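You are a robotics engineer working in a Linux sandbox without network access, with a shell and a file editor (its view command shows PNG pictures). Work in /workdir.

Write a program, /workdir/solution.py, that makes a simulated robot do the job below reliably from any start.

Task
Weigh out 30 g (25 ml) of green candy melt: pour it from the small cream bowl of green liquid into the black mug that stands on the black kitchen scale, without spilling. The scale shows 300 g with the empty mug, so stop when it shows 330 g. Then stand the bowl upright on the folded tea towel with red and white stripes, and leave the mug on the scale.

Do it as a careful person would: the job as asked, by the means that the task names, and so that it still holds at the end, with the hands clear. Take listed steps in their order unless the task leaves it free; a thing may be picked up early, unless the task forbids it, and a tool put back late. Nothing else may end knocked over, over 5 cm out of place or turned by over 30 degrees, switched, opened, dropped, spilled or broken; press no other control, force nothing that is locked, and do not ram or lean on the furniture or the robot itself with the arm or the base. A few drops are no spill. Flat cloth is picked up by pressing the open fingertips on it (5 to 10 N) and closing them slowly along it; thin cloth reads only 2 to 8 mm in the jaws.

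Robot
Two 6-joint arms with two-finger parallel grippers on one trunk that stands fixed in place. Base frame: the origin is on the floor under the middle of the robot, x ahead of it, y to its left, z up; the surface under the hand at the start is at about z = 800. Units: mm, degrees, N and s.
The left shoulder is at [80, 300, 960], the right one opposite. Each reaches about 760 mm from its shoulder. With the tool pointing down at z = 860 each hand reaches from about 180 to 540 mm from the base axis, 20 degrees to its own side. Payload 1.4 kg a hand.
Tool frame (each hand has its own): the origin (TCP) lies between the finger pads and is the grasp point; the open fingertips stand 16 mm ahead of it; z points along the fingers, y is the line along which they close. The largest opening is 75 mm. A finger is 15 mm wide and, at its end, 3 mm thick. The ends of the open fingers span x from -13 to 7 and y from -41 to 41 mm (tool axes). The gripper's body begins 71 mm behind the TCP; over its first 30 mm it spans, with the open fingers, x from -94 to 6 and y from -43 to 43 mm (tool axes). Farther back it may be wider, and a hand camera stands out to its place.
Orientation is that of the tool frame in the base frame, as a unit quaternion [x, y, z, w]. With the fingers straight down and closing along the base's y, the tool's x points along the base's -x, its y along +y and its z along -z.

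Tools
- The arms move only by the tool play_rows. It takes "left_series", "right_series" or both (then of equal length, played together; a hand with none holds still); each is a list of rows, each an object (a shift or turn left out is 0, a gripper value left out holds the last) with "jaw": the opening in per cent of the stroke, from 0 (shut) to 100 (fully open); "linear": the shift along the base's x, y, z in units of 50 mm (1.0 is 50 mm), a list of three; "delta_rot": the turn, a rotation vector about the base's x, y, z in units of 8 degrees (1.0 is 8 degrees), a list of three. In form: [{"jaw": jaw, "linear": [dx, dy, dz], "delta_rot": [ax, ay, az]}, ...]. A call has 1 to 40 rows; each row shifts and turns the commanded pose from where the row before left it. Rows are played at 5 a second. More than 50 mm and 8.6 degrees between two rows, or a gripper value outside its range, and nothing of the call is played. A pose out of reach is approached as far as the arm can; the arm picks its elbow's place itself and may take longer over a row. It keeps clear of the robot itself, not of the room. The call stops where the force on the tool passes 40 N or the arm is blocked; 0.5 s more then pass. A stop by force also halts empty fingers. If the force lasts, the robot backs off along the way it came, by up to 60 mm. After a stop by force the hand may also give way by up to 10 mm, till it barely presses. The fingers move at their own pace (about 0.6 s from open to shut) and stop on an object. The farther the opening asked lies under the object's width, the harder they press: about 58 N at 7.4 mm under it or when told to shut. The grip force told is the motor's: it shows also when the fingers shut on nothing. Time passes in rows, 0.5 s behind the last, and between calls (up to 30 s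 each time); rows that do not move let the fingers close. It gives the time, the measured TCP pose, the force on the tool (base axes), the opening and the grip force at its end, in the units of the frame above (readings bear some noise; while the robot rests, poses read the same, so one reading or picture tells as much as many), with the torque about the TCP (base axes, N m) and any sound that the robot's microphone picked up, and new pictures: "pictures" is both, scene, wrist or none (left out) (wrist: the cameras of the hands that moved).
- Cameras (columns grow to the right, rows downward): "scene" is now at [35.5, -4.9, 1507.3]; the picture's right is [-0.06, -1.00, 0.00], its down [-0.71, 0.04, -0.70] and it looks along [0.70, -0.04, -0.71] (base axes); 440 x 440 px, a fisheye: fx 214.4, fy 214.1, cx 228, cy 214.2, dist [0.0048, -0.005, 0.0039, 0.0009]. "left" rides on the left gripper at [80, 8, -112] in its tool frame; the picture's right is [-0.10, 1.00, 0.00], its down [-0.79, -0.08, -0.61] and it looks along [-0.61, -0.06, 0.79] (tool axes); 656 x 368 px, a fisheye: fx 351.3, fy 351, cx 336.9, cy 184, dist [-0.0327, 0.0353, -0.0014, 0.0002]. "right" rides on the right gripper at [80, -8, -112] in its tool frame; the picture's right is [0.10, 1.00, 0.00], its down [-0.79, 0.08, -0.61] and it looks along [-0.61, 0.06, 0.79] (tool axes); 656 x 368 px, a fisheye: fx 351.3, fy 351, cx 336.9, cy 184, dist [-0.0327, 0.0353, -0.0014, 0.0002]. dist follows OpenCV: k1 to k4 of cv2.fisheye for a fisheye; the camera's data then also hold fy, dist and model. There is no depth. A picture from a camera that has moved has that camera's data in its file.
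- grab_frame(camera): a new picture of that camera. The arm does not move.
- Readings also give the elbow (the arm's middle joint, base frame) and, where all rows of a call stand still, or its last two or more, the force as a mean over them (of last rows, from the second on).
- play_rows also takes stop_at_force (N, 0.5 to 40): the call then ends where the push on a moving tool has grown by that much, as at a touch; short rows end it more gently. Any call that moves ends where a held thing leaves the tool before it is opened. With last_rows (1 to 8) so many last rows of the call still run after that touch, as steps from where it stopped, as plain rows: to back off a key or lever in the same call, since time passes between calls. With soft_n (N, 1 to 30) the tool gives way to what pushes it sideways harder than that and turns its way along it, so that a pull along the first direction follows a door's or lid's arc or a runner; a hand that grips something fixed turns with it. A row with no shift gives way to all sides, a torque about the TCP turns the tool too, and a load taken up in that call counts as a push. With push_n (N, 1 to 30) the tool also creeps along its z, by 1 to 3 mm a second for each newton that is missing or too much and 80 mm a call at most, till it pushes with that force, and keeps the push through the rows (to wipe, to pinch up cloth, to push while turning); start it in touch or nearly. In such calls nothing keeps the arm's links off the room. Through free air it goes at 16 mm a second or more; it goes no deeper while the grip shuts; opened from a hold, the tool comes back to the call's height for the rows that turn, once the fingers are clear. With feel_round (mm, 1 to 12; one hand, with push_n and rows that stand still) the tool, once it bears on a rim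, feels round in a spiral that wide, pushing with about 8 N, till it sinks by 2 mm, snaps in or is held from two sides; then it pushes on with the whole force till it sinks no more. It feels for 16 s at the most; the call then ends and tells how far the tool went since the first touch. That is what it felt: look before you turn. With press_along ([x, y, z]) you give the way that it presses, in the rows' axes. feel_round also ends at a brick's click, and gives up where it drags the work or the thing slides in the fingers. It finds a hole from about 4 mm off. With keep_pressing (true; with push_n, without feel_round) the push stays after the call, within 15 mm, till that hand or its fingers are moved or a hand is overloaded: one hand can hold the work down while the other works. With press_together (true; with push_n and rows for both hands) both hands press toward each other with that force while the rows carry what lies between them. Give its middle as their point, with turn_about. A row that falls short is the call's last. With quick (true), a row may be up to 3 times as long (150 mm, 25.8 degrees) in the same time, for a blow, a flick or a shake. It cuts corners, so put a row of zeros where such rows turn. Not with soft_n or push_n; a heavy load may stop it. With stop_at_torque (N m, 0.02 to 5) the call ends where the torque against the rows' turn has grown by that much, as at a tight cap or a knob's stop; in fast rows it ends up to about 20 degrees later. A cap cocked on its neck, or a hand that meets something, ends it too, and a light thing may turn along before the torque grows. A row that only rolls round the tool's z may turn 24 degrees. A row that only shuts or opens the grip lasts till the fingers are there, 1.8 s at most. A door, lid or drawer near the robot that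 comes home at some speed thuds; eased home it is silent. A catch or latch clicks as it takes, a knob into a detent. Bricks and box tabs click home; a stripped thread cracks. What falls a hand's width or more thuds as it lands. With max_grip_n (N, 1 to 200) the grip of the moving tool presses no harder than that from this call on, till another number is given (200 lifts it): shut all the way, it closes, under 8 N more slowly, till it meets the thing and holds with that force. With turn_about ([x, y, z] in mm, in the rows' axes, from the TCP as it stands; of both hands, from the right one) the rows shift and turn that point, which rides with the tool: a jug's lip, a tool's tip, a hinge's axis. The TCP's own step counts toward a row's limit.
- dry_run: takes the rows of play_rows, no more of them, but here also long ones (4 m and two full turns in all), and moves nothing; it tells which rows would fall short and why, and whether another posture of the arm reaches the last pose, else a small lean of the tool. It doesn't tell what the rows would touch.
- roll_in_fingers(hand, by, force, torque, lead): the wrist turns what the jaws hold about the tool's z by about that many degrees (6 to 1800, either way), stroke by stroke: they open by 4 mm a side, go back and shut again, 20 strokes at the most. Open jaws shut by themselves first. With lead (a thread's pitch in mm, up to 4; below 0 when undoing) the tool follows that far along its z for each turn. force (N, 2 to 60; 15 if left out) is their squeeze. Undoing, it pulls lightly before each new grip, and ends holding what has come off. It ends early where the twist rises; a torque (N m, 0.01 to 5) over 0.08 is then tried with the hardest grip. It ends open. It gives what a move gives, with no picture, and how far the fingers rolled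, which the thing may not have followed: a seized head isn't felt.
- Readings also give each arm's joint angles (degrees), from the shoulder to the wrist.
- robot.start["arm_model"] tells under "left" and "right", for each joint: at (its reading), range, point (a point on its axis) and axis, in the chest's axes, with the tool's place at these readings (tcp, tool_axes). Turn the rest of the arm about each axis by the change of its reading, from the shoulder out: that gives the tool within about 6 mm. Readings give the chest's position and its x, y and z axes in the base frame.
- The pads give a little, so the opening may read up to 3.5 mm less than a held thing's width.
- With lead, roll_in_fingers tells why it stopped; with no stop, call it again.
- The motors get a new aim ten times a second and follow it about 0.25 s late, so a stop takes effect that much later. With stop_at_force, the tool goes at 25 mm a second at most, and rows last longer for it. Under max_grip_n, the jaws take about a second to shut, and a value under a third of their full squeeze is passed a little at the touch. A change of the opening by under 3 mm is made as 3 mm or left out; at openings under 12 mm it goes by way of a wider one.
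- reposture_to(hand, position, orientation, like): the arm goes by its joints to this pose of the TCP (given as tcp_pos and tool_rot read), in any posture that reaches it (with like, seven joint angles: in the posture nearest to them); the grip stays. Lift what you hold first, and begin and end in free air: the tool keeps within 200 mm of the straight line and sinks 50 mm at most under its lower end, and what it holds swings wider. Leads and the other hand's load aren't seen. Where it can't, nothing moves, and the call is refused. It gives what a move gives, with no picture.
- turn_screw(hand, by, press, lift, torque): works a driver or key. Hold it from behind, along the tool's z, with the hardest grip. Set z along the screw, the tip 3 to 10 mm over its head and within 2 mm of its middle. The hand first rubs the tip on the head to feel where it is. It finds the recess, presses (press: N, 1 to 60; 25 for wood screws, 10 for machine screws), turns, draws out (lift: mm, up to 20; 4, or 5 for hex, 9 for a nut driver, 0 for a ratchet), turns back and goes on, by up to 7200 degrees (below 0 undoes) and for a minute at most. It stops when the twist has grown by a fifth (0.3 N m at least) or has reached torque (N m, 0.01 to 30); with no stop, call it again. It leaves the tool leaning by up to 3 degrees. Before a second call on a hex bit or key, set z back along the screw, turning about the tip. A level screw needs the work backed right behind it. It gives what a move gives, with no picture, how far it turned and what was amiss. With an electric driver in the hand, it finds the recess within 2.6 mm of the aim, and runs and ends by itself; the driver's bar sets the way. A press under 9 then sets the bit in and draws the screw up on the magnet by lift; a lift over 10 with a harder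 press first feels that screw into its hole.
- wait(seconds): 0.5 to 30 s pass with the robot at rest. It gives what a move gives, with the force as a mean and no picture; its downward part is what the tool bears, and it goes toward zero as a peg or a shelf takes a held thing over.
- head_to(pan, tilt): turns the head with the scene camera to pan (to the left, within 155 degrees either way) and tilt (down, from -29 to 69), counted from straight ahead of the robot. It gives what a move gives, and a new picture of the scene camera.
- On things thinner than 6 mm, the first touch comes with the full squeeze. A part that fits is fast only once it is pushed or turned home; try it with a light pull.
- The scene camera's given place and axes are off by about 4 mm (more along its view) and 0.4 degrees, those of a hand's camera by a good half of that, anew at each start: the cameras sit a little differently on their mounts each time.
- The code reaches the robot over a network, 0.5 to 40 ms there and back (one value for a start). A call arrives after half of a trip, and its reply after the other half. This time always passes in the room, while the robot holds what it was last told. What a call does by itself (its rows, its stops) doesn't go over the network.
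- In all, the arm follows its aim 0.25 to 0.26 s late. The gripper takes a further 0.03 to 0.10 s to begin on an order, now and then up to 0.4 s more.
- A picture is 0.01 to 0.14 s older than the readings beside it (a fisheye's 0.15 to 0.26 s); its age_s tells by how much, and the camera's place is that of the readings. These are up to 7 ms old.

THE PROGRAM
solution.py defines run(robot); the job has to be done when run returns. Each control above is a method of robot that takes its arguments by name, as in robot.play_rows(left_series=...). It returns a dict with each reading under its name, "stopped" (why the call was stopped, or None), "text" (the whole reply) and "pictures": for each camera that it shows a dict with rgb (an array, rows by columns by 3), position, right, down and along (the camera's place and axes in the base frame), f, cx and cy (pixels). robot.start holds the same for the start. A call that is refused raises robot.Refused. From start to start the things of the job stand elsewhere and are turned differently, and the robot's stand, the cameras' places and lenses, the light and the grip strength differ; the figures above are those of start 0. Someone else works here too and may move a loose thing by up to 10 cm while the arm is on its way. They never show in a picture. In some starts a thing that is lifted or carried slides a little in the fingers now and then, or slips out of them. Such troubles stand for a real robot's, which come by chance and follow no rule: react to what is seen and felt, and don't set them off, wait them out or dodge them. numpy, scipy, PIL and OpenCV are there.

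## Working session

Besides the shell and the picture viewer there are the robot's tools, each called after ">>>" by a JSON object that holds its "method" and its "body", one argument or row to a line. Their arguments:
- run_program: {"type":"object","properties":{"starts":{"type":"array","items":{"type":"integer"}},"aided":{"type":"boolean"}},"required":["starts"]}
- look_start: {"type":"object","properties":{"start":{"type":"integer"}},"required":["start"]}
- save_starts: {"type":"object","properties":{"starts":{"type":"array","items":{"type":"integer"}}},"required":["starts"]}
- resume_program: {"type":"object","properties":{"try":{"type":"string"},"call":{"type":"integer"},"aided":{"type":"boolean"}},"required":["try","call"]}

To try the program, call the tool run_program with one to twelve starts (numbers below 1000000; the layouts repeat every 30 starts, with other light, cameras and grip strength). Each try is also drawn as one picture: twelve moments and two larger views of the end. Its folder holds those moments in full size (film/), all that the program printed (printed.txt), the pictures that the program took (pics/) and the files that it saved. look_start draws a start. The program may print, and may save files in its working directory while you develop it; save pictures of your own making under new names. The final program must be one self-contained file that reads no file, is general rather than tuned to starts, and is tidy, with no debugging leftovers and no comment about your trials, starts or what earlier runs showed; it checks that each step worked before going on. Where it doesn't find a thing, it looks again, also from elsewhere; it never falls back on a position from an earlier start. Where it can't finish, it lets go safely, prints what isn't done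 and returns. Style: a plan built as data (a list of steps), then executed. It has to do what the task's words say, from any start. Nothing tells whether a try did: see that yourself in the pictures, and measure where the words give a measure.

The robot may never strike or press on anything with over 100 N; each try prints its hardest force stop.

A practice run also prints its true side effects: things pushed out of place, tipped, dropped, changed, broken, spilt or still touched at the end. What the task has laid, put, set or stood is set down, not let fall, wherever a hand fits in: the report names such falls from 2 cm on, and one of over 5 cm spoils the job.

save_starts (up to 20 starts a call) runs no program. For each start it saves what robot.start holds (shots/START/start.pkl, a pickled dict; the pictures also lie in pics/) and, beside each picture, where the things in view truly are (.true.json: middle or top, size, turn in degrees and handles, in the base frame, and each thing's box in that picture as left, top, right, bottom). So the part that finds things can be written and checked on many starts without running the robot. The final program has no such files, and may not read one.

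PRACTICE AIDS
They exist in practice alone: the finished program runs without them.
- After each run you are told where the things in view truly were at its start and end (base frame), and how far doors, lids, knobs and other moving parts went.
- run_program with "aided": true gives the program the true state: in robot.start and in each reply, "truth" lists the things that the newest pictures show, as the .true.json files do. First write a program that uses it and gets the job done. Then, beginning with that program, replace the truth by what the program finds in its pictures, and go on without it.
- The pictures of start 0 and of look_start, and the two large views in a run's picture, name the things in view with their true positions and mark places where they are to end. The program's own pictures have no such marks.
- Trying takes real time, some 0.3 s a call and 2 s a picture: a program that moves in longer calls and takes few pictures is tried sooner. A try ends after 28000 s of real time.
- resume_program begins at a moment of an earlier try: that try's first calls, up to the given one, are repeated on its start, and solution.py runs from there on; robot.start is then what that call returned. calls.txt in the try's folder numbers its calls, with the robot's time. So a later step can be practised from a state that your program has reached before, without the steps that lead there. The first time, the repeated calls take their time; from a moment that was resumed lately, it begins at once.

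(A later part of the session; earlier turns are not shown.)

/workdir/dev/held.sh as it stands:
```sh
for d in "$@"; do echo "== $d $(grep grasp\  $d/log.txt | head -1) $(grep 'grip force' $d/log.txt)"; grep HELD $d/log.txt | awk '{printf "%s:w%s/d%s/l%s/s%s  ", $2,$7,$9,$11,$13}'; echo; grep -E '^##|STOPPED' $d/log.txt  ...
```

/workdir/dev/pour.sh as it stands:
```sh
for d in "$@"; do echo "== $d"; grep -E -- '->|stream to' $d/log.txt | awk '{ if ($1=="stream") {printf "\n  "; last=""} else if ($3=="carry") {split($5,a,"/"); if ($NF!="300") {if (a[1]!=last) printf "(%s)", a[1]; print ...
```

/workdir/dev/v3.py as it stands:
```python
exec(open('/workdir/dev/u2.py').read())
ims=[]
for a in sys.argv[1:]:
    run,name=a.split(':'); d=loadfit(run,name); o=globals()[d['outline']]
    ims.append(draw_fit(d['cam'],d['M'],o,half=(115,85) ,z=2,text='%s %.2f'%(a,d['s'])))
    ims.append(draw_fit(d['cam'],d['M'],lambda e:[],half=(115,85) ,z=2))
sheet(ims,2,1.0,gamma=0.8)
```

>>> {"method": "run_program", "body": {
  "starts": [135,148,61,163,164,170,152],
  "aided": true
}}

```text
start 135: the program ran to its end; ended at 246 s after 231 calls; force stops 0; side effects: none; picture: runs/022_start135/film.png
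truly, at the start (base frame, mm): small bowl middle [587.0, -118.0, 820.0], turned -172.0 degrees; mug middle [353.0, -218.0, 865.0], turned -90.0 degrees; folded tea towel middle [311.0, 70.0, 808.0], turned 163.0 degrees; right eye of the bomb middle [374.0, 343.0, 866.0], turned -136.0 degrees; left eye of the bomb middle [372.0, 361.0, 866.0], turned -99.0 degrees; chocolate bomb with eyes middle [376.0, 353.0, 833.0], turned -110.0 degrees; paper case of the bomb with eyes middle [375.0, 350.0, 814.0], turned -90.0 degrees; kitchen scale middle [335.0, -200.0, 809.0], turned -90.0 degrees; food brush middle [265.0, 350.0, 803.0], turned -90.0 degrees; kitchen scale tare button middle [249.0, -255.0, 819.0], slid to -0.0 (shut 0.0, open 2.0); round piping nozzle middle [472.0, -444.0, 814.0], turned -4.0 degrees; grass piping nozzle middle [551.0, -444.0, 814.0], turned -177.0 degrees; skeleton hand ornament middle [598.0, 168.0, 821.0], turned -90.0 degrees; round-tip piping bag middle [469.0, -538.0, 820.0]; short flameless candle middle [648.0, -238.0, 875.0], turned -50.0 degrees; remote off button middle [516.0, 520.0, 815.0], slid to -0.0 (shut 0.0, open 2.0)
truly, at the end (base frame, mm): small bowl middle [324.0, 72.0, 836.0], turned 168.0 degrees; mug middle [353.0, -218.0, 865.0], turned -90.0 degrees; folded tea towel middle [311.0, 70.0, 808.0], turned 163.0 degrees; chocolate bomb with eyes middle [376.0, 353.0, 833.0], turned -110.0 degrees; food brush middle [265.0, 350.0, 803.0], turned -90.0 degrees; paper case of the bomb with eyes middle [375.0, 350.0, 814.0], turned -90.0 degrees; kitchen scale tare button middle [249.0, -255.0, 819.0], slid to -0.0 (shut 0.0, open 2.0); round piping nozzle middle [472.0, -444.0, 814.0], turned -4.0 degrees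; kitchen scale middle [335.0, -200.0, 809.0], turned -90.0 degrees; round-tip piping bag middle [469.0, -538.0, 820.0]; grass piping nozzle middle [551.0, -444.0, 814.0], turned -177.0 degrees; candle remote middle [530.0, 520.0, 807.0], turned -90.0 degrees; grass-tip piping bag middle [552.0, -538.0, 821.0]; short flameless candle middle [648.0, -238.0, 875.0], turned -50.0 degrees; soiled paper case middle [610.0, 575.0, 814.0], turned -50.0 degrees; eye dish middle [655.0, -460.0, 807.0], turned -90.0 degrees
truly, parts that move: kitchen scale tare button slides from 0 (shut) to 2 (open) mm: -0 at the start, -0 to -0 on the way, -0 at the end; remote off button slides from 0 (shut) to 2 (open) mm: -0 at the start, -0 to -0 on the way, -0 at the end; remote on button slides from 0 (shut) to 2 (open) mm: -0 at the start, -0 to -0 on the way, -0 at the end
Done: the scale shows 330 g and the bowl stands on the towel.

start 148: the program ran to its end; ended at 312 s after 246 calls; force stops 0; side effects: none; picture: runs/022_start148/film.png
truly, at the start (base frame, mm): small bowl middle [709.0, -42.0, 820.0], turned -45.0 degrees; mug middle [453.0, -268.0, 865.0], turned -90.0 degrees; folded tea towel middle [425.0, 85.0, 808.0], turned 18.0 degrees; kitchen scale tare button middle [349.0, -305.0, 819.0], slid to -0.0 (shut 0.0, open 2.0); left eye of the bomb middle [472.0, 311.0, 866.0], turned -99.0 degrees; right eye of the bomb middle [474.0, 293.0, 866.0], turned -136.0 degrees; food brush middle [365.0, 300.0, 803.0], turned -90.0 degrees; chocolate bomb with eyes middle [476.0, 303.0, 833.0], turned -110.0 degrees; paper case of the bomb with eyes middle [475.0, 300.0, 814.0], turned -90.0 degrees; kitchen scale middle [435.0, -250.0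, 809.0], turned -90.0 degrees; remote off button middle [616.0, 470.0, 815.0], slid to -0.0 (shut 0.0, open 2.0); candle remote middle [630.0, 470.0, 807.0], turned -90.0 degrees; round piping nozzle middle [572.0, -494.0, 814.0], turned -4.0 degrees; skeleton hand ornament middle [698.0, 118.0, 821.0], turned -90.0 degrees; sponge middle [595.0, 620.0, 816.0]; soiled paper case middle [710.0, 525.0, 814.0], turned -50.0 degrees
truly, at the end (base frame, mm): small bowl middle [412.0, 100.0, 836.0], turned -14.0 degrees; mug middle [453.0, -268.0, 865.0], turned -90.0 degrees; folded tea towel middle [425.0, 85.0, 808.0], turned 18.0 degrees; kitchen scale tare button middle [349.0, -305.0, 819.0], slid to -0.0 (shut 0.0, open 2.0); food brush middle [365.0, 300.0, 803.0], turned -90.0 degrees; chocolate bomb with eyes middle [476.0, 303.0, 833.0], turned -110.0 degrees; paper case of the bomb with eyes middle [475.0, 300.0, 814.0], turned -90.0 degrees; kitchen scale middle [435.0, -250.0, 809.0], turned -90.0 degrees; round piping nozzle middle [572.0, -494.0, 814.0], turned -4.0 degrees; round-tip piping bag middle [569.0, -588.0, 820.0]; candle remote middle [630.0, 470.0, 807.0], turned -90.0 degrees; sponge middle [595.0, 620.0, 816.0]; grass piping nozzle middle [651.0, -494.0, 814.0], turned -177.0 degrees; grass-tip piping bag middle [652.0, -588.0, 821.0]
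truly, parts that move: kitchen scale tare button slides from 0 (shut) to 2 (open) mm: -0 at the start, -0 to -0 on the way, -0 at the end; remote off button slides from 0 (shut) to 2 (open) mm: -0 at the start, -0 to -0 on the way, -0 at the end
Could not pick up the bowl: the bowl does not stand where it was seen.
Could not pick up the bowl: the bowl does not stand where it was seen.
Could not pick up the bowl: the bowl does not stand where it was seen.
Done: the scale shows 331 g and the bowl stands on the towel.

start 61: the program ran to its end; ended at 224 s after 220 calls; force stops 0; side effects: none; picture: runs/022_start61/film.png
truly, at the start (base frame, mm): small bowl middle [710.0, 47.0, 820.0], turned 106.0 degrees; mug middle [403.0, -168.0, 865.0], turned -90.0 degrees; folded tea towel middle [381.0, 138.0, 808.0], turned -150.0 degrees; right eye of the bomb middle [424.0, 393.0, 866.0], turned -136.0 degrees; left eye of the bomb middle [422.0, 411.0, 866.0], turned -99.0 degrees; chocolate bomb with eyes middle [426.0, 403.0, 833.0], turned -110.0 degrees; paper case of the bomb with eyes middle [425.0, 400.0, 814.0], turned -90.0 degrees; food brush middle [315.0, 400.0, 803.0], turned -90.0 degrees; kitchen scale tare button middle [299.0, -205.0, 819.0], slid to -0.0 (shut 0.0, open 2.0); kitchen scale middle [385.0, -150.0, 809.0], turned -90.0 degrees; round-tip piping bag middle [519.0, -488.0, 820.0]; grass piping nozzle middle [601.0, -394.0, 814.0], turned -177.0 degrees; skeleton hand ornament middle [648.0, 218.0, 821.0], turned -90.0 degrees; grass-tip piping bag middle [602.0, -488.0, 821.0]; short flameless candle middle [698.0, -188.0, 875.0], turned -50.0 degrees; remote off button middle [566.0, 570.0, 815.0], slid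 to -0.0 (shut 0.0, open 2.0)
truly, at the end (base frame, mm): small bowl middle [388.0, 124.0, 836.0], turned 105.0 degrees; mug middle [403.0, -168.0, 865.0], turned -90.0 degrees; folded tea towel middle [381.0, 138.0, 808.0], turned -150.0 degrees; food brush middle [315.0, 400.0, 803.0], turned -90.0 degrees; chocolate bomb with eyes middle [426.0, 403.0, 833.0], turned -110.0 degrees; paper case of the bomb with eyes middle [425.0, 400.0, 814.0], turned -90.0 degrees; kitchen scale tare button middle [299.0, -205.0, 819.0], slid to -0.0 (shut 0.0, open 2.0); round piping nozzle middle [522.0, -394.0, 814.0], turned -4.0 degrees; round-tip piping bag middle [519.0, -488.0, 820.0]; kitchen scale middle [385.0, -150.0, 809.0], turned -90.0 degrees; grass piping nozzle middle [601.0, -394.0, 814.0], turned -177.0 degrees; grass-tip piping bag middle [602.0, -488.0, 821.0]; candle remote middle [580.0, 570.0, 807.0], turned -90.0 degrees; skeleton hand ornament middle [648.0, 218.0, 821.0], turned -90.0 degrees; teaspoon middle [580.0, -670.0, 807.0], turned 0.0 degrees
truly, parts that move: kitchen scale tare button slides from 0 (shut) to 2 (open) mm: -0 at the start, -0 to -0 on the way, -0 at the end; remote off button slides from 0 (shut) to 2 (open) mm: -0 at the start, -0 to -0 on the way, -0 at the end; remote on button slides from 0 (shut) to 2 (open) mm: -0 at the start, -0 to -0 on the way, -0 at the end
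Done: the scale shows 330 g and the bowl stands on the towel.

start 163: the program ran to its end; ended at 249 s after 236 calls; force stops 0; side effects: none; picture: runs/022_start163/film.png
truly, at the start (base frame, mm): small bowl middle [691.0, 8.0, 820.0], turned 11.0 degrees; mug middle [503.0, -118.0, 865.0], turned -90.0 degrees; folded tea towel middle [435.0, 210.0, 808.0], turned -20.0 degrees; kitchen scale tare button middle [399.0, -155.0, 819.0], slid to -0.0 (shut 0.0, open 2.0); food brush middle [415.0, 450.0, 803.0], turned -90.0 degrees; left eye of the bomb middle [522.0, 461.0, 866.0], turned -99.0 degrees; chocolate bomb with eyes middle [526.0, 453.0, 833.0], turned -110.0 degrees; paper case of the bomb with eyes middle [525.0, 450.0, 814.0], turned -90.0 degrees; kitchen scale middle [485.0, -100.0, 809.0], turned -90.0 degrees; round-tip piping bag middle [619.0, -438.0, 820.0]; right table drawer middle [571.0, -220.0, 683.0], slid to 0.0 (shut 0.0, open 360.0); grass piping nozzle middle [701.0, -344.0, 814.0], turned -177.0 degrees; grass-tip piping bag middle [702.0, -438.0, 821.0]; skeleton hand ornament middle [748.0, 268.0, 821.0], turned -90.0 degrees; eye dish middle [805.0, -360.0, 807.0], turned -90.0 degrees; remote off button middle [666.0, 620.0, 815.0], slid to -0.0 (shut 0.0, open 2.0)
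truly, at the end (base frame, mm): small bowl middle [440.0, 212.0, 836.0], turned 27.0 degrees; mug middle [503.0, -118.0, 865.0], turned -90.0 degrees; folded tea towel middle [435.0, 210.0, 808.0], turned -20.0 degrees; food brush middle [415.0, 450.0, 803.0], turned -90.0 degrees; chocolate bomb with eyes middle [526.0, 453.0, 833.0], turned -110.0 degrees; paper case of the bomb with eyes middle [525.0, 450.0, 814.0], turned -90.0 degrees; kitchen scale tare button middle [399.0, -155.0, 819.0], slid to -0.0 (shut 0.0, open 2.0); round-tip piping bag middle [619.0, -438.0, 820.0]; round piping nozzle middle [622.0, -344.0, 814.0], turned -4.0 degrees; kitchen scale middle [485.0, -100.0, 809.0], turned -90.0 degrees; grass-tip piping bag middle [702.0, -438.0, 821.0]; grass piping nozzle middle [701.0, -344.0, 814.0], turned -177.0 degrees
truly, parts that move: kitchen scale tare button slides from 0 (shut) to 2 (open) mm: -0 at the start, -0 to -0 on the way, -0 at the end; right table drawer slides from 0 (shut) to 360 (open) mm: 0 at the start, 0 to 0 on the way, 0 at the end; remote off button slides from 0 (shut) to 2 (open) mm: -0 at the start, -0 to -0 on the way, -0 at the end
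Done: the scale shows 330 g and the bowl stands on the towel.

start 164: the program ran to its end; ended at 359 s after 288 calls; force stops 0; side effects: none; picture: runs/022_start164/film.png
truly, at the start (base frame, mm): small bowl middle [685.0, 58.0, 820.0], turned 122.0 degrees; mug middle [403.0, -168.0, 865.0], turned -90.0 degrees; folded tea towel middle [357.0, 195.0, 808.0], turned 57.0 degrees; right eye of the bomb middle [424.0, 393.0, 866.0], turned -136.0 degrees; left eye of the bomb middle [422.0, 411.0, 866.0], turned -99.0 degrees; chocolate bomb with eyes middle [426.0, 403.0, 833.0], turned -110.0 degrees; paper case of the bomb with eyes middle [425.0, 400.0, 814.0], turned -90.0 degrees; food brush middle [315.0, 400.0, 803.0], turned -90.0 degrees; kitchen scale tare button middle [299.0, -205.0, 819.0], slid to -0.0 (shut 0.0, open 2.0); kitchen scale middle [385.0, -150.0, 809.0], turned -90.0 degrees; round piping nozzle middle [522.0, -394.0, 814.0], turned -4.0 degrees; round-tip piping bag middle [519.0, -488.0, 820.0]; grass piping nozzle middle [601.0, -394.0, 814.0], turned -177.0 degrees; skeleton hand ornament middle [648.0, 218.0, 821.0], turned -90.0 degrees; grass-tip piping bag middle [602.0, -488.0, 821.0]; short flameless candle middle [698.0, -188.0, 875.0], turned -50.0 degrees
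truly, at the end (base frame, mm): small bowl middle [357.0, 186.0, 836.0], turned 122.0 degrees; mug middle [403.0, -168.0, 865.0], turned -90.0 degrees; folded tea towel middle [357.0, 195.0, 808.0], turned 58.0 degrees; food brush middle [315.0, 400.0, 803.0], turned -90.0 degrees; chocolate bomb with eyes middle [426.0, 403.0, 833.0], turned -110.0 degrees; paper case of the bomb with eyes middle [425.0, 400.0, 814.0], turned -90.0 degrees; kitchen scale tare button middle [299.0, -205.0, 819.0], slid to -0.0 (shut 0.0, open 2.0); round piping nozzle middle [522.0, -394.0, 814.0], turned -4.0 degrees; round-tip piping bag middle [519.0, -488.0, 820.0]; kitchen scale middle [385.0, -150.0, 809.0], turned -90.0 degrees; grass piping nozzle middle [601.0, -394.0, 814.0], turned -177.0 degrees; grass-tip piping bag middle [602.0, -488.0, 821.0]; candle remote middle [580.0, 570.0, 807.0], turned -90.0 degrees; remote on button middle [601.0, 570.0, 815.0], slid to -0.0 (shut 0.0, open 2.0); skeleton hand ornament middle [648.0, 218.0, 821.0], turned -90.0 degrees; teaspoon middle [580.0, -670.0, 807.0], turned 0.0 degrees
truly, parts that move: kitchen scale tare button slides from 0 (shut) to 2 (open) mm: -0 at the start, -0 to -0 on the way, -0 at the end; remote off button slides from 0 (shut) to 2 (open) mm: -0 at the start, -0 to -0 on the way, -0 at the end; remote on button slides from 0 (shut) to 2 (open) mm: -0 at the start, -0 to -0 on the way, -0 at the end
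Could not bring the bowl over the mug: the hold was no longer good, so the bowl was put down.
Could not pick up the bowl: the bowl does not stand where it was seen.
Could not pick up the bowl: the bowl does not stand where it was seen.
Not as asked: the scale shows 334 g, more than 330 g.

start 170: the program ran to its end; ended at 286 s after 262 calls; force stops 0; side effects: none; picture: runs/022_start170/film.png
truly, at the start (base frame, mm): small bowl middle [741.0, -69.0, 820.0], turned -89.0 degrees; mug middle [503.0, -168.0, 865.0], turned -90.0 degrees; folded tea towel middle [466.0, 80.0, 808.0], turned -45.0 degrees; kitchen scale tare button middle [399.0, -205.0, 819.0], slid to -0.0 (shut 0.0, open 2.0); food brush middle [415.0, 400.0, 803.0], turned -90.0 degrees; paper case of the bomb with eyes middle [525.0, 400.0, 814.0], turned -90.0 degrees; kitchen scale middle [485.0, -150.0, 809.0], turned -90.0 degrees; left table drawer middle [571.0, 370.0, 683.0], slid to 0.0 (shut 0.0, open 360.0); round-tip piping bag middle [619.0, -488.0, 820.0]; grass piping nozzle middle [701.0, -394.0, 814.0], turned -177.0 degrees; grass-tip piping bag middle [702.0, -488.0, 821.0]; skeleton hand ornament middle [748.0, 218.0, 821.0], turned -90.0 degrees; remote off button middle [666.0, 570.0, 815.0], slid to -0.0 (shut 0.0, open 2.0); candle remote middle [680.0, 570.0, 807.0], turned -90.0 degrees; remote on button middle [701.0, 570.0, 815.0], slid to -0.0 (shut 0.0, open 2.0); short flameless candle middle [798.0, -188.0, 875.0], turned -50.0 degrees
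truly, at the end (base frame, mm): small bowl middle [467.0, 91.0, 836.0], turned -46.0 degrees; mug middle [503.0, -168.0, 865.0], turned -90.0 degrees; folded tea towel middle [466.0, 80.0, 808.0], turned -45.0 degrees; food brush middle [415.0, 400.0, 803.0], turned -90.0 degrees; chocolate bomb with eyes middle [526.0, 403.0, 833.0], turned -110.0 degrees; kitchen scale tare button middle [399.0, -205.0, 819.0], slid to -0.0 (shut 0.0, open 2.0); paper case of the bomb with eyes middle [525.0, 400.0, 814.0], turned -90.0 degrees; kitchen scale middle [485.0, -150.0, 809.0], turned -90.0 degrees; round piping nozzle middle [622.0, -394.0, 814.0], turned -4.0 degrees; round-tip piping bag middle [619.0, -488.0, 820.0]; right table drawer middle [571.0, -270.0, 683.0], slid to 0.0 (shut 0.0, open 360.0); grass piping nozzle middle [701.0, -394.0, 814.0], turned -177.0 degrees; grass-tip piping bag middle [702.0, -488.0, 821.0]
truly, parts that move: kitchen scale tare button slides from 0 (shut) to 2 (open) mm: -0 at the start, -0 to -0 on the way, -0 at the end; left table drawer slides from 0 (shut) to 360 (open) mm: 0 at the start, 0 to 0 on the way, 0 at the end; remote off button slides from 0 (shut) to 2 (open) mm: -0 at the start, -0 to -0 on the way, -0 at the end; remote on button slides from 0 (shut) to 2 (open) mm: -0 at the start, -0 to -0 on the way, -0 at the end; right table drawer slides from 0 (shut) to 360 (open) mm: 0 at the start, 0 to 0 on the way, 0 at the end
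Done: the scale shows 330 g and the bowl stands on the towel.

start 152: the program ran to its end; ended at 277 s after 232 calls; force stops 0; side effects: none; picture: runs/022_start152/film.png
truly, at the start (base frame, mm): small bowl middle [650.0, -77.0, 820.0], turned 27.0 degrees; mug middle [353.0, -268.0, 865.0], turned -90.0 degrees; folded tea towel middle [300.0, 51.0, 808.0], turned 122.0 degrees; right eye of the bomb middle [374.0, 293.0, 866.0], turned -136.0 degrees; left eye of the bomb middle [372.0, 311.0, 866.0], turned -99.0 degrees; chocolate bomb with eyes middle [376.0, 303.0, 833.0], turned -110.0 degrees; paper case of the bomb with eyes middle [375.0, 300.0, 814.0], turned -90.0 degrees; short flameless candle middle [648.0, -288.0, 875.0], turned -50.0 degrees; food brush middle [265.0, 300.0, 803.0], turned -90.0 degrees; kitchen scale middle [335.0, -250.0, 809.0], turned -90.0 degrees; round piping nozzle middle [472.0, -494.0, 814.0], turned -4.0 degrees; remote off button middle [516.0, 470.0, 815.0], slid to -0.0 (shut 0.0, open 2.0); grass piping nozzle middle [551.0, -494.0, 814.0], turned -177.0 degrees; candle remote middle [530.0, 470.0, 807.0], turned -90.0 degrees; remote on button middle [551.0, 470.0, 815.0], slid to -0.0 (shut 0.0, open 2.0); candy eye middle [631.0, -498.0, 806.0], turned 40.0 degrees
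truly, at the end (base frame, mm): small bowl middle [303.0, 65.0, 836.0], turned 68.0 degrees; mug middle [353.0, -268.0, 865.0], turned -90.0 degrees; folded tea towel middle [300.0, 51.0, 808.0], turned 122.0 degrees; chocolate bomb with eyes middle [376.0, 303.0, 833.0], turned -110.0 degrees; kitchen scale tare button middle [249.0, -305.0, 819.0], slid to -0.0 (shut 0.0, open 2.0); paper case of the bomb with eyes middle [375.0, 300.0, 814.0], turned -90.0 degrees; food brush middle [265.0, 300.0, 803.0], turned -90.0 degrees; kitchen scale middle [335.0, -250.0, 809.0], turned -90.0 degrees; round piping nozzle middle [472.0, -494.0, 814.0], turned -4.0 degrees; candle remote middle [530.0, 470.0, 807.0], turned -90.0 degrees; round-tip piping bag middle [469.0, -588.0, 820.0]; grass piping nozzle middle [551.0, -494.0, 814.0], turned -177.0 degrees; grass-tip piping bag middle [552.0, -588.0, 821.0]; soiled paper case middle [610.0, 525.0, 814.0], turned -50.0 degrees; short flameless candle middle [648.0, -288.0, 875.0], turned -50.0 degrees; dial middle [610.0, 630.0, 848.0], turned to 0.0 degrees (shut 0.0, open 355.0)
truly, parts that move: remote off button slides from 0 (shut) to 2 (open) mm: -0 at the start, -0 to -0 on the way, -0 at the end; remote on button slides from 0 (shut) to 2 (open) mm: -0 at the start, -0 to -0 on the way, -0 at the end; kitchen scale tare button slides from 0 (shut) to 2 (open) mm: -0 at the start, -0 to -0 on the way, -0 at the end; dial turns from 0 (shut) to 355 (open) degrees: 0 at the start, 0 to 0 on the way, 0 at the end; string lights switch slides from -12 (shut) to 0 (open) mm: -0 at the start, -0 to -0 on the way, -0 at the end
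Could not look at the result: cannot see the bowl.
Could not find the bowl, the scale, the mug and the towel: cannot see the bowl.
Could not find the bowl, the scale, the mug and the towel: cannot see the bowl.
Could not find the bowl, the scale, the mug and the towel: cannot see the bowl.
Could not find the bowl, the scale, the mug and the towel: cannot see the bowl.
Could not find the bowl, the scale, the mug and the towel: cannot see the bowl.
Could not find the bowl, the scale, the mug and the towel: cannot see the bowl.
Could not find the bowl, the scale, the mug and the towel: cannot see the bowl.
Not done: find the bowl, the scale, the mug and the towel.
```

```bash
cd /workdir; bash dev/held.sh runs/022* | grep -v "Could not find"; bash dev/pour.sh runs/022* | cut -c1-700; grep -h -E "way back|SHORT" runs/022*/log.txt | tr '\n' ';'
```

```text
== runs/022_start135 grasp left 42 30 
t42:w5.6/d22.2/l45.5/s19.9  t48:w5.5/d25.9/l40.5/s18.7  t57:w5.3/d26.1/l38.7/s19.7  t62:w5.3/d26.2/l38.3/s19.3  t79:w4.8/d23.8/l46.9/s17.2  t91:w4.5/d24.6/l31.1/s18.6  t145:w4.1/d23.0/l26.1/s18.2  t158:w3.9/d23.5/l23.1/s18.9  t213:w3.9/d24.8/l46.8/s18.7  
## Done: the scale shows 330 g and the bowl stands on the towel.
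== runs/022_start148 grasp right 48 30 
t136:w7.0/d22.8/l49.7/s17.8  t140:w7.0/d21.8/l51.2/s17.7  t158:w7.0/d21.6/l51.5/s17.9  t174:w5.8/d21.2/l48.2/s18.3  t254:w5.5/d20.0/l48.7/s16.0  t269:w5.5/d21.2/l47.5/s18.6  t279:w4.9/d21.3/l44.2/s18.8  
## Could not pick up the bowl: the bowl does not stand where it was seen.
## Could not pick up the bowl: the bowl does not stand where it was seen.
## Could not pick up the bowl: the bowl does not stand where it was seen.
## Done: the scale shows 331 g and the bowl stands on the towel.
== runs/022_start152 grasp right 38 30 
t44:w4.9/d24.8/l38.4/s17.2  t49:w4.9/d24.6/l38.2/s16.7  t63:w4.7/d24.1/l36.5/s16.7  t68:w4.7/d25.6/l35.1/s17.4  t178:w4.7/d25.7/l35.4/s17.5  t187:w4.4/d25.5/l31.2/s17.9  
## Could not look at the result: cannot see the bowl.
## Not done: find the bowl, the scale, the mug and the towel.
== runs/022_start163 grasp left 52 20 
t40:w5.7/d21.1/l49.8/s17.8  t44:w5.7/d21.5/l50.6/s17.3  t56:w5.7/d21.8/l48.8/s18.1  t145:w5.3/d21.7/l48.8/s18.1  t214:w5.3/d21.6/l48.4/s17.7  
## Done: the scale shows 330 g and the bowl stands on the towel.
== runs/022_start164 grasp left 40 30 
t38:w5.4/d23.5/l40.1/s17.9  t42:w5.4/d23.9/l40.2/s18.6  t48:w4.0/d18.8/l31.3/s18.3  t58:w4.0/d15.5/l29.2/s18.8  t61:w4.0/d16.9/l29.3/s19.7  t166:w5.0/d22.7/l38.7/s19.4  t170:w4.3/d18.0/l38.8/s19.9  t188:w4.3/d18.7/l38.5/s19.6  t319:w4.3/d18.7/l38.6/s19.0  t328:w4.0/d17.0/l34.2/s19.4  t333:w3.6/d16.6/l28.3/s18.1  
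## Could not bring the bowl over the mug: the hold was no longer good, so the bowl was put down.
## Could not pick up the bowl: the bowl does not stand where it was seen.
## Could not pick up the bowl: the bowl does not stand where it was seen.
## Not as asked: the scale shows 334 g, more than 330 g.
== runs/022_start170 grasp right 56 40 
t37:w6.1/d20.3/l54.0/s19.0  t43:w6.1/d19.5/l54.7/s18.8  t57:w6.0/d20.3/l53.5/s19.1  t100:w5.8/d20.3/l50.4/s19.4  t147:w5.3/d20.3/l47.6/s19.6  t159:w5.0/d20.6/l45.4/s18.5  t191:w4.8/d21.0/l41.7/s19.6  t249:w4.8/d18.9/l43.8/s19.9  
## Done: the scale shows 330 g and the bowl stands on the towel.
== runs/022_start61 grasp left 48 30 
t44:w6.0/d20.4/l53.7/s18.3  t50:w6.0/d22.4/l48.7/s17.5  t56:w5.5/d22.2/l48.5/s18.5  t66:w5.5/d23.1/l47.0/s19.6  t103:w4.9/d19.6/l46.6/s21.9  t137:w4.7/d20.9/l42.5/s19.7  t189:w4.6/d20.3/l42.7/s19.4  
## Done: the scale shows 330 g and the bowl stands on the towel.
== runs/022_start135
[300] [300] 
  [300] [300] 
  (23.0)302 (23.7)303 (24.4)306 308 309 311 312 (25.1)312 (25.8)314 (26.5)315 (27.2)316 318 319 320 320 (27.9)321 (28.6)322 (29.3)323 324 325 326 326 327 328 [324] [324] 
  [324] [324] 
  [324] [324] 
  (16.8)324 (17.5)324 (18.2)324 (18.9)324 (19.6)324 (20.3)324 (21.0)324 (21.7)324 (22.4)324 (23.1)324 (23.8)324 (24.5)324 (25.2)324 (25.9)324 (26.6)324 (27.3)325 (28.0)330 [326] [326] 
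  (26.5)327 (27.0)327 (27.5)327 (28.0)328 (28.5)333 [330] [330] [330] [330] 
== runs/022_start148
[300] [300] 
  (29.0)305 310 311 312 313 (29.7)313 (30.4)315 (31.1)317 319 320 321 321 (31.8)322 (32.5)323 (33.2)325 326 327 328 328 328 (33.7)328 (34.2)329 329 330 [325] [325] 
  (32.7)325 (33.4)325 (34.1)325 (34.8)327 331 [327] [327] 
  (33.3)327 (33.8)327 (34.3)327 (34.8)327 (35.3)327 (35.8)327 (36.3)328 (36.8)328 (37.3)329 330 [331] [331] [331] [331] 
== runs/022_start152
[300] [300] 
  (29.0)304 (29.7)310 313 314 315 316 (30.4)316 (31.1)318 (31.8)320 322 324 324 325 325 (32.5)325 (33.2)326 (33.7)327 328 328 324 324 324 324 (34.2)324 (34.7)330 [326] [326] 
  (33.2)326 (33.7)326 (34.2)326 (34.7)326 (35.2)331 [327] [327] 
  (33.7)327 (34.2)327 (34.7)327 (35.2)327 (35.7)327 (36.2)328 (36.7)329 329 330 [331] [331] [331] [331] 
== runs/022_start163
[300] [300] 
  (26.0)301 (26.7)303 (27.4)305 307 310 311 312 313 (28.1)314 (28.8)314 (29.5)315 (30.2)316 (30.9)317 (31.6)319 320 322 323 324 325 325 326 327 327 328 [324] [324] 
  (30.1)324 (30.8)324 (31.5)324 (32.2)324 (32.9)324 (33.6)330 [326] [326] 
  [326] [326] 
  (30.6)326 (31.1)326 (31.6)326 (32.1)326 (32.6)326 (33.1)326 (33.6)326 (34.1)327 (34.6)332 [329] [329] 
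  (33.1)329 (33.6)333 [329] [329] 
  (32.1)329 (32.6)329 (33.1)329 (33.6)329 (34.1)329 (34.6)329 (35.1)329 (35.6)330 [330] [330] [330] [330] 
== runs/022_start164
[300] [300] 
  (23.0)301 (23.7)303 (24.4)305 307 308 310 311 (25.1)312 (25.8)313 (26.5)314 (27.2)315 (27.9)317 318 319 320 321 322 323 323 324 325 325 326 327 327 327 328 [324] [324] 
  (26.4)324 (27.1)324 (27.8)324 (28.5)324 (29.2)324 (29.9)324 (30.6)324 (31.3)324 (32.0)324 (32.7)324 (33.4)324 (34.1)330 [327] [327] 
  (32.6)328 (33.1)328 (33.6)333 [329] [329] 
  (32.1)329 (32.6)329 (33.1)329 (33.6)329 (34.1)329 (34.6)329 (35.1)329 (35.6)329 (36.1)329 (36.6)329 (37.1)329 (37.6)329 (38.1)329 (38.6)336 [334] [334] [334] [334] 
== runs/022_start170
[300] [300] 
  [302] [302] 
  (24.5)302 (25.2)302 (25.9)302 (26.6)302 (27.3)303 (28.0)305 (28.7)308 310 312 312 (29.4)313 (30.1)315 (30.8)318 319 320 321 321 (31.5)322 (32.2)323 325 326 326 326 (32.7)322 327 [323] [323] 
  [323] [323] 
  [323] [323] 
  (28.2)323 (28.9)323 (29.6)323 (30.3)323 (31.0)323 (31.7)323 (32.4)323 (33.1)329 330 [325] [325] 
  [325] [325] 
  (30.1)325 (30.8)325 (31.5)325 (32.2)325 (32.9)325 (33.6)325 (34.3)329 331 [326] [326] 
  (32.8)326 (33.3)326 (33.8)326 (34.3)326 (34.8)327 (35.3)327 (35.8)328 329 329 330 [330] [330] [330] [330] 
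== runs/022_start61
[300] [300] 
  (26.0)301 [304] [304] 
  (24.5)307 (25.2)307 (25.9)306 (26.6)308 (27.3)309 (28.0)310 (28.7)311 (29.4)312 (30.1)314 315 316 317 318 319 319 (30.8)320 (31.5)321 322 322 323 323 (32.0)324 325 325 326 [322] [322] 
  (30.5)322 (31.2)323 328 329 329 329 (31.7)330 (32.2)331 331 332 [328] [328] 
  (30.7)328 (31.2)328 (31.7)328 (32.2)328 (32.7)328 (33.2)329 333 [330] [330] [330] [330] 
36 way back 15;38 SHORT row 23 (row 23: the arm would meet the robot's body; short by 3.0 mm and 2.0 degrees);44 way back 15;55 way back 15;130 way back 45;139 way back 45;148 way back 15;189 way back 15;75 way back 0;83 way back 0;166 way back 0;183 way back 0;38 way back 0;44 way back 0;129 way back 0;146 way back 0;33 way back 0;40 way back 0;119 way back 0;138 way back 0;147 way back 0;172 way back 0;183 way back 0;33 SHORT row 5 (row 5: the arm can't take that pose from this posture; short by 7.0 mm and 1.0 degrees);91 way back 0;97 way back 0;178 way back 0;209 way back 0;222 way back 0;31 way back 0;38 way back 0;73 way back 0;130 way back 0;139 way back 0;148 way back 0;173 way back 0;182 way back 0;205 way back 0;42 way back 0;48 way back 0;83 way back 0;142 way back 0;169 way back 0;
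```

```bash
cd /workdir; grep -E "bowl [0-9]|grasp|##|survey" runs/022_start148/log.txt | cut -c1-200 | head -24;  grep -E "bowl [0-9]|grasp|##|survey|HELD|way" runs/022_start164/log.txt | cut -c1-200 | head -40
```

```text
5 survey bowl [708. -32. 839.] mug [ 456. -244.  913.] towel [414.   88.5 817. ] scale [ 438. -244.  818.] [[920.0, 27.0, 989.0, 38.0], [759.0, -282.0, 951.0, 38.0]]
grasp right 48 30
9 bowl 45 fit 0.42 at [700.9 -46.6 829.8] d [ -7.1 -14.6  -9.2] tilt [3.4 0.1] [699.8 -46.7 810.3] [([709.0, -42.0, 820.0], -45.0, 0)]
12 bowl 14 fit 0.49 at [708.  -44.3 829.3] d [ 7.1  2.4 -0.4] tilt [ 2.8 -0.1] [707.1 -44.2 809.9] [([709.0, -42.0, 820.0], -45.0, 0)]
15 bowl 12 fit 0.37 at [713.9 -39.3 827.6] d [ 5.8  5.  -1.7] tilt [1.1 0.3] [713.5 -39.4 808.1] [([709.0, -42.0, 820.0], -45.0, 0)]
## Could not pick up the bowl: the bowl does not stand where it was seen.
19 survey bowl [706. -34. 839.] mug [ 452. -244.  913.] towel [412.   87.4 817. ] scale [ 434. -244.  818.] [[919.0, 24.0, 985.0, 38.0], [758.0, -284.0, 949.0, 38.0]]
grasp right 48 40
23 bowl 45 fit 0.47 at [703.8 -47.5 828.8] d [ -2.2 -13.5 -10.2] tilt [3.4 1.3] [702.7 -47.9 809.3] [([709.0, -42.0, 820.0], -45.0, 0)]
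26 bowl 14 fit 0.53 at [710.4 -45.3 829.2] d [6.6 2.2 0.4] tilt [2.5 0.7] [709.6 -45.5 809.7] [([709.0, -42.0, 820.0], -45.0, 0)]
29 bowl 12 fit 0.35 at [712.3 -42.  829.6] d [1.9 3.3 0.4] tilt [-0.1  2.9] [712.4 -43.  810.1] [([709.0, -42.0, 820.0], -45.0, 0)]
## Could not pick up the bowl: the bowl does not stand where it was seen.
33 survey bowl [704. -34. 839.] mug [ 452. -244.  913.] towel [412.   87.4 817. ] scale [ 434. -244.  818.] [[919.0, 25.0, 985.0, 38.0], [757.0, -284.0, 950.0, 38.0]]
grasp right 50 20
37 bowl 45 fit 0.42 at [695.4 -49.7 833.2] d [ -8.6 -15.7  -5.8] tilt [2.1 0.2] [694.7 -49.8 813.8] [([709.0, -42.0, 820.0], -45.0, 0)]
40 bowl 14 fit 0.52 at [709.3 -44.4 828. ] d [13.9  5.4 -5.2] tilt [2.8 0.1] [708.4 -44.4 808.5] [([709.0, -42.0, 820.0], -45.0, 0)]
## Could not pick up the bowl: the bowl does not stand where it was seen.
44 survey bowl [704. -34. 839.] mug [ 452. -244.  913.] towel [411.8  87.2 817. ] scale [ 434. -244.  818.] [[919.0, 25.0, 985.0, 38.0], [757.0, -284.0, 951.0, 38.0]]
grasp right 46 40
48 bowl 45 fit 0.49 at [703.8 -47.9 828.1] d [ -0.2 -13.9 -10.9] tilt [3.3 1.9] [702.7 -48.5 808.6] [([709.0, -42.0, 820.0], -45.0, 0)]
51 bowl 14 fit 0.51 at [710.8 -45.6 829.5] d [6.9 2.3 1.4] tilt [2.1 1.1] [710. -46. 810.] [([709.0, -42.0, 820.0], -45.0, 0)]
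54 bowl 12 fit 0.53 at [716.2 -42.4 827.8] d [ 5.4  3.2 -1.7] tilt [0.9 2. ] [715.9 -43.1 808.3] [([709.0, -42.0, 820.0], -45.0, 0)]
57 bowl 12 fit 0.47 at [716.6 -42.  827.5] d [ 0.4  0.4 -0.3] tilt [1.1 1.2] [716.3 -42.4 808.1] [([709.0, -42.0, 820.0], -45.0, 0)]
60 bowl 12 fit 0.52 at [718.5 -39.  827.2] d [ 1.8  3.  -0.4] tilt [2.  1.1] [717.8 -39.4 807.7] [([709.0, -42.0, 820.0], -45.0, 0)]
5 survey bowl [686.  56. 839.] mug [ 406. -150.  913.] towel [353.  186.4 817. ] scale [ 390. -150.  818.] [[873.0, 116.0, 989.0, 38.0], [711.0, -192.0, 949.0, 38.0]]
grasp left 40 30
9 bowl 45 fit 0.57 at [682.1  55.  849.7] d [-3.9 -1.  10.7] tilt [0.2 2.2] [682.1  54.3 830.2] [([685.0, 58.0, 820.0], 122.0, 0)]
12 bowl 14 fit 0.62 at [682.5  57.2 848. ] d [ 0.3  2.2 -1.7] tilt [-0.1  2.6] [682.5  56.3 828.5] [([685.0, 58.0, 820.0], 122.0, 0)]
15 bowl 12 fit 0.66 at [684.4  61.6 847.1] d [ 1.9  4.4 -0.9] tilt [-0.8  2.4] [684.6  60.8 827.6] [([685.0, 58.0, 820.0], 122.0, 0)]
18 bowl 12 fit 0.68 at [684.3  62.1 847.3] d [-0.1  0.5  0.2] tilt [-0.7  2.5] [684.5  61.3 827.9] [([685.0, 58.0, 820.0], 122.0, 0)]
21 t38 HELD fit 0.57 w 5.4 depth 23.5 lean 40.1 slope 17.9 tilt 3.2 d [ 2.1  0.5 -0.2] [([687.0, 58.0, 820.0], 124.0, 0)]
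24 t42 HELD fit 0.56 w 5.4 depth 23.9 lean 40.2 slope 18.6 tilt 2.9 d [-0.6  0.1  0.1] [([688.0, 60.0, 838.0], 124.0, 1)]
27 t48 HELD fit 0.55 w 4.0 depth 18.8 lean 31.3 slope 18.3 tilt 5.9 d [ 3.2 -2.1 -5.2] [([627.0, 86.0, 980.0], 130.0, 8)]
32 t58 HELD fit 0.50 w 4.0 depth 15.5 lean 29.2 slope 18.8 tilt 3.3 d [-0.3 -0.3 -3.6] [([457.0, -34.0, 950.0], 79.0, 7)]
36 t61 HELD fit 0.50 w 4.0 depth 16.9 lean 29.3 slope 19.7 tilt 2.6 d [-0.3  2.1  1. ] [([452.0, -37.0, 988.0], 78.0, 5)]
## Could not bring the bowl over the mug: the hold was no longer good, so the bowl was put down.
55 survey bowl [360. 180. 856.] mug [ 406. -150.  913.] towel [352.7 185.2 817. ] scale [ 390. -150.  818.] [[873.0, 115.0, 989.0, 38.0], [711.0, -193.0, 949.0, 38.0]]
grasp right 38 30
59 bowl 45 fit 0.36 at [350.9 179.3 872.2] d [-9.1 -0.7 16.2] tilt [-1.5 -2.4] [351.4 180.2 852.8] [([360.0, 183.0, 836.0], 121.0, 0)]
## Could not pick up the bowl: the bowl does not stand where it was seen.
62 survey bowl [360. 180. 856.] mug [ 406. -152.  913.] towel [352.7 185.3 817. ] scale [ 390. -150.  818.] [[873.0, 115.0, 989.0, 38.0], [711.0, -193.0, 949.0, 38.0]]
grasp right 38 20
66 bowl 45 fit 0.33 at [357.6 190.3 861.6] d [-2.4 10.3  5.6] tilt [0.8 1.4] [357.4 189.9 842.1] [([360.0, 183.0, 836.0], 121.0, 0)]
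## Could not pick up the bowl: the bowl does not stand where it was seen.
69 survey bowl [360. 180. 856.] mug [ 406. -150.  913.] towel [353.  185.6 817. ] scale [ 390. -150.  818.] [[873.0, 115.0, 989.0, 38.0], [711.0, -193.0, 949.0, 38.0]]
grasp right 38 40
73 bowl 45 fit 0.49 at [352.5 183.2 869.1] d [-7.5  3.2 13.1] tilt [ 0.1 -1.5] [352.5 183.7 849.6] [([360.0, 183.0, 836.0], 121.0, 0)]
76 bowl 14 fit 0.48 at [354.8 188.3 865.3] d [ 2.3  5.1 -3.9] tilt [ 1.  -1.9] [354.5 188.9 845.8] [([360.0, 183.0, 836.0], 121.0, 0)]
79 bowl 12 fit 0.46 at [355.8 186.8 865.7] d [ 1.1 -1.5  0.4] tilt [-0.7 -3.3] [356.1 187.9 846.2] [([360.0, 183.0, 836.0], 121.0, 0)]
82 t166 HELD fit 0.45 w 5.0 depth 22.7 lean 38.7 slope 19.4 tilt 3.0 d [ 1.4  1.8 -0.3] [([360.0, 187.0, 837.0], 118.0, 2)]
85 t170 HELD fit 0.52 w 4.3 depth 18.0 lean 38.8 slope 19.9 tilt 3.4 d [ 2.5  4.2 -4.7] [([363.0, 191.0, 854.0], 115.0, 2)]
91 t188 HELD fit 0.51 w 4.3 depth 18.7 lean 38.5 slope 19.6 tilt 2.7 d [-2.  -1.   0.9] [([394.0, -274.0, 950.0], 102.0, 3)]
91 way back 0
97 way back 0
178 way back 0
209 way back 0
222 way back 0
266 t319 HELD fit 0.55 w 4.3 depth 18.7 lean 38.6 slope 19.0 tilt 1.8 d [-1.5 -0.1  0.4] [([418.0, -178.0, 975.0], 98.0, 3)]
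269 t328 HELD fit 0.43 w 4.0 depth 17.0 lean 34.2 slope 19.4 tilt 3.1 d [ 3.6  3.  -2.1] [([360.0, 179.0, 971.0], 120.0, 5)]
273 t333 HELD fit 0.56 w 3.6 depth 16.6 lean 28.3 slope 18.1 tilt 8.6 d [ 3.8  3.  -1.7] [([364.0, 184.0, 890.0], 120.0, 10)]
288 survey bowl [356. 182. 856.] mug [ 406. -150.  913.] towel [352.8 185.5 817. ] scale [ 390. -150.  818.] [[873.0, 115.0, 989.0, 38.0], [711.0, -193.0, 949.0, 38.0]]
## Not as asked: the scale shows 334 g, more than 330 g.
```

```bash
cd /workdir; grep -E "carry tilt|stream" runs/022_start164/log.txt | tail -62 | head -52 | cut -c1-110
```

```text
129 t218.7 carry tilt 24.4/24.2 err [ 0.2 -0.4  0.3] sag [ 7.7  2.7 10.5] w 4.3 q4 113 -> 310
131 t219.6 carry tilt 24.4/24.2 err [ 0.2 -0.3  0.3] sag [ 7.7  2.7 10.5] w 4.3 q4 113 -> 311
133 t220.5 carry tilt 25.1/24.7 err [ 0.4 -0.3  0.2] sag [ 7.7  2.7 10.5] w 4.3 q4 114 -> 312
135 t221.4 carry tilt 25.8/25.5 err [0.3 0.2 1.4] sag [ 7.7  2.7 10.5] w 4.3 q4 113 -> 313
137 t222.2 carry tilt 26.5/26.2 err [ 0.4 -0.2  1.1] sag [ 7.7  2.7 10.5] w 4.3 q4 113 -> 314
139 t223.1 carry tilt 27.2/26.9 err [0.4 0.7 1.1] sag [ 7.7  2.7 10.5] w 4.3 q4 113 -> 315
141 t224.0 carry tilt 27.9/27.4 err [0.4 0.3 1.1] sag [ 7.7  2.7 10.5] w 4.3 q4 113 -> 317
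143 t224.9 carry tilt 27.9/27.4 err [0.4 0.3 1.2] sag [ 7.7  2.7 10.5] w 4.3 q4 113 -> 318
145 t225.7 carry tilt 27.9/27.4 err [0.4 0.3 1.2] sag [ 7.7  2.7 10.5] w 4.3 q4 113 -> 319
147 t226.6 carry tilt 27.9/27.4 err [0.6 0.1 1.5] sag [ 7.7  2.7 10.5] w 4.3 q4 113 -> 320
149 t227.5 carry tilt 27.9/27.4 err [0.6 0.1 1.5] sag [ 7.7  2.7 10.5] w 4.3 q4 113 -> 321
151 t228.3 carry tilt 27.9/27.4 err [0.6 0.1 1.6] sag [ 7.7  2.7 10.5] w 4.3 q4 113 -> 322
153 t229.2 carry tilt 27.9/27.4 err [0.7 0.2 1.6] sag [ 7.7  2.7 10.5] w 4.3 q4 113 -> 323
155 t230.1 carry tilt 27.9/27.4 err [0.7 0.2 1.7] sag [ 7.7  2.7 10.5] w 4.3 q4 113 -> 323
157 t231.0 carry tilt 27.9/27.5 err [0.8 0.2 1.7] sag [ 7.7  2.7 10.5] w 4.3 q4 113 -> 324
159 t231.8 carry tilt 27.9/27.5 err [0.9 0.3 1.8] sag [ 7.7  2.7 10.5] w 4.3 q4 113 -> 325
161 t232.8 carry tilt 27.9/27.5 err [0.9 0.3 1.8] sag [ 7.7  2.7 10.5] w 4.3 q4 113 -> 325
163 t233.6 carry tilt 27.9/27.5 err [0.9 0.3 1.9] sag [ 7.7  2.7 10.5] w 4.3 q4 113 -> 326
165 t234.5 carry tilt 27.9/27.5 err [1.  0.4 1.9] sag [ 7.7  2.7 10.5] w 4.3 q4 113 -> 327
167 t235.4 carry tilt 27.9/27.5 err [1.  0.4 2. ] sag [ 7.7  2.7 10.5] w 4.3 q4 113 -> 327
169 t236.3 carry tilt 27.9/27.5 err [1.  0.4 2. ] sag [ 7.7  2.7 10.5] w 4.3 q4 113 -> 327
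171 t237.2 carry tilt 27.9/27.5 err [1.  0.7 1.9] sag [ 7.7  2.7 10.5] w 4.3 q4 113 -> 328
173 t238.9 carry tilt 11.9/12.6 err [3.6 0.9 0.6] sag [5.5 2.1 9.8] w 4.3 q4 113
stream to 330
180 t249.0 carry tilt 26.4/25.9 err [1.  0.8 1.1] sag [5.5 2.1 9.8] w 4.3 q4 113 -> 324
182 t249.9 carry tilt 27.1/26.5 err [0.9 0.6 1.2] sag [5.5 2.1 9.8] w 4.3 q4 113 -> 324
184 t250.8 carry tilt 27.8/27.2 err [0.2 1.3 1.3] sag [5.5 2.1 9.8] w 4.3 q4 114 -> 324
186 t251.7 carry tilt 28.5/28.0 err [-0.5  0.   1.1] sag [5.5 2.1 9.8] w 4.3 q4 113 -> 324
188 t252.6 carry tilt 29.2/28.7 err [-1.   0.5  1. ] sag [5.5 2.1 9.8] w 4.3 q4 113 -> 324
190 t253.5 carry tilt 29.9/29.2 err [-1.1  0.4  1.1] sag [5.5 2.1 9.8] w 4.3 q4 114 -> 324
192 t254.4 carry tilt 30.6/30.2 err [-0.9  0.1  1.6] sag [5.5 2.1 9.8] w 4.3 q4 113 -> 324
194 t255.3 carry tilt 31.3/30.8 err [-1.1  0.2  1.8] sag [5.5 2.1 9.8] w 4.3 q4 113 -> 324
196 t256.2 carry tilt 32.0/31.7 err [-1.5 -0.1  1.4] sag [5.5 2.1 9.8] w 4.3 q4 113 -> 324
198 t257.1 carry tilt 32.7/32.3 err [-1.5 -0.3  2. ] sag [5.5 2.1 9.8] w 4.3 q4 113 -> 324
200 t257.9 carry tilt 33.4/33.0 err [-1.4  0.3  1.3] sag [5.5 2.1 9.8] w 4.3 q4 113 -> 324
202 t258.8 carry tilt 34.1/33.9 err [-1.   0.1  1.6] sag [5.5 2.1 9.8] w 4.3 q4 113 -> 330
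204 t260.5 carry tilt 18.1/19.0 err [ 1.5  1.6 -0.2] sag [5.5 2.1 9.8] w 4.3 q4 113
stream to 330
211 t270.7 carry tilt 32.6/32.2 err [-1.4 -0.2  2.3] sag [5.5 2.1 9.8] w 4.3 q4 113 -> 328
213 t271.6 carry tilt 33.1/32.8 err [-1.1  0.   2.6] sag [5.5 2.1 9.8] w 4.3 q4 113 -> 328
215 t272.5 carry tilt 33.6/33.3 err [-1.2 -0.   3. ] sag [5.9 2.1 8. ] w 4.3 q4 113 -> 333
217 t274.2 carry tilt 17.6/18.5 err [ 1.1  0.7 -1.7] sag [5.9 2.1 8. ] w 4.3 q4 114
stream to 330
224 t284.3 carry tilt 32.1/31.7 err [-0.9 -0.3  1.3] sag [5.9 2.1 8. ] w 4.3 q4 113 -> 329
226 t285.2 carry tilt 32.6/31.7 err [-0.9 -0.5  1.4] sag [5.9 2.1 8. ] w 4.3 q4 113 -> 329
228 t286.1 carry tilt 33.1/32.7 err [-0.6  0.6  1. ] sag [5.9 2.1 8. ] w 4.3 q4 113 -> 329
230 t287.1 carry tilt 33.6/33.4 err [-0.5 -0.   0.4] sag [5.9 2.1 8. ] w 4.3 q4 113 -> 329
232 t288.0 carry tilt 34.1/33.6 err [-0.4 -0.2  0.4] sag [5.9 2.1 8. ] w 4.3 q4 113 -> 329
234 t288.8 carry tilt 34.6/34.4 err [-0.6 -0.1  0.6] sag [5.9 2.1 8. ] w 4.3 q4 113 -> 329
236 t289.7 carry tilt 35.1/34.5 err [-0.7 -0.2  0.4] sag [5.9 2.1 8. ] w 4.3 q4 113 -> 329
238 t290.6 carry tilt 35.6/35.3 err [-0.5 -0.8  0.1] sag [5.9 2.1 8. ] w 4.3 q4 113 -> 329
240 t291.5 carry tilt 36.1/35.9 err [-0.8 -0.3  0.5] sag [5.9 2.1 8. ] w 4.3 q4 113 -> 329
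```

```bash
cd /workdir; python3 dev/v3.py 022_start164:059b 022_start164:066b 022_start148:015b 022_start148:029b
```

```text
(no output)
```

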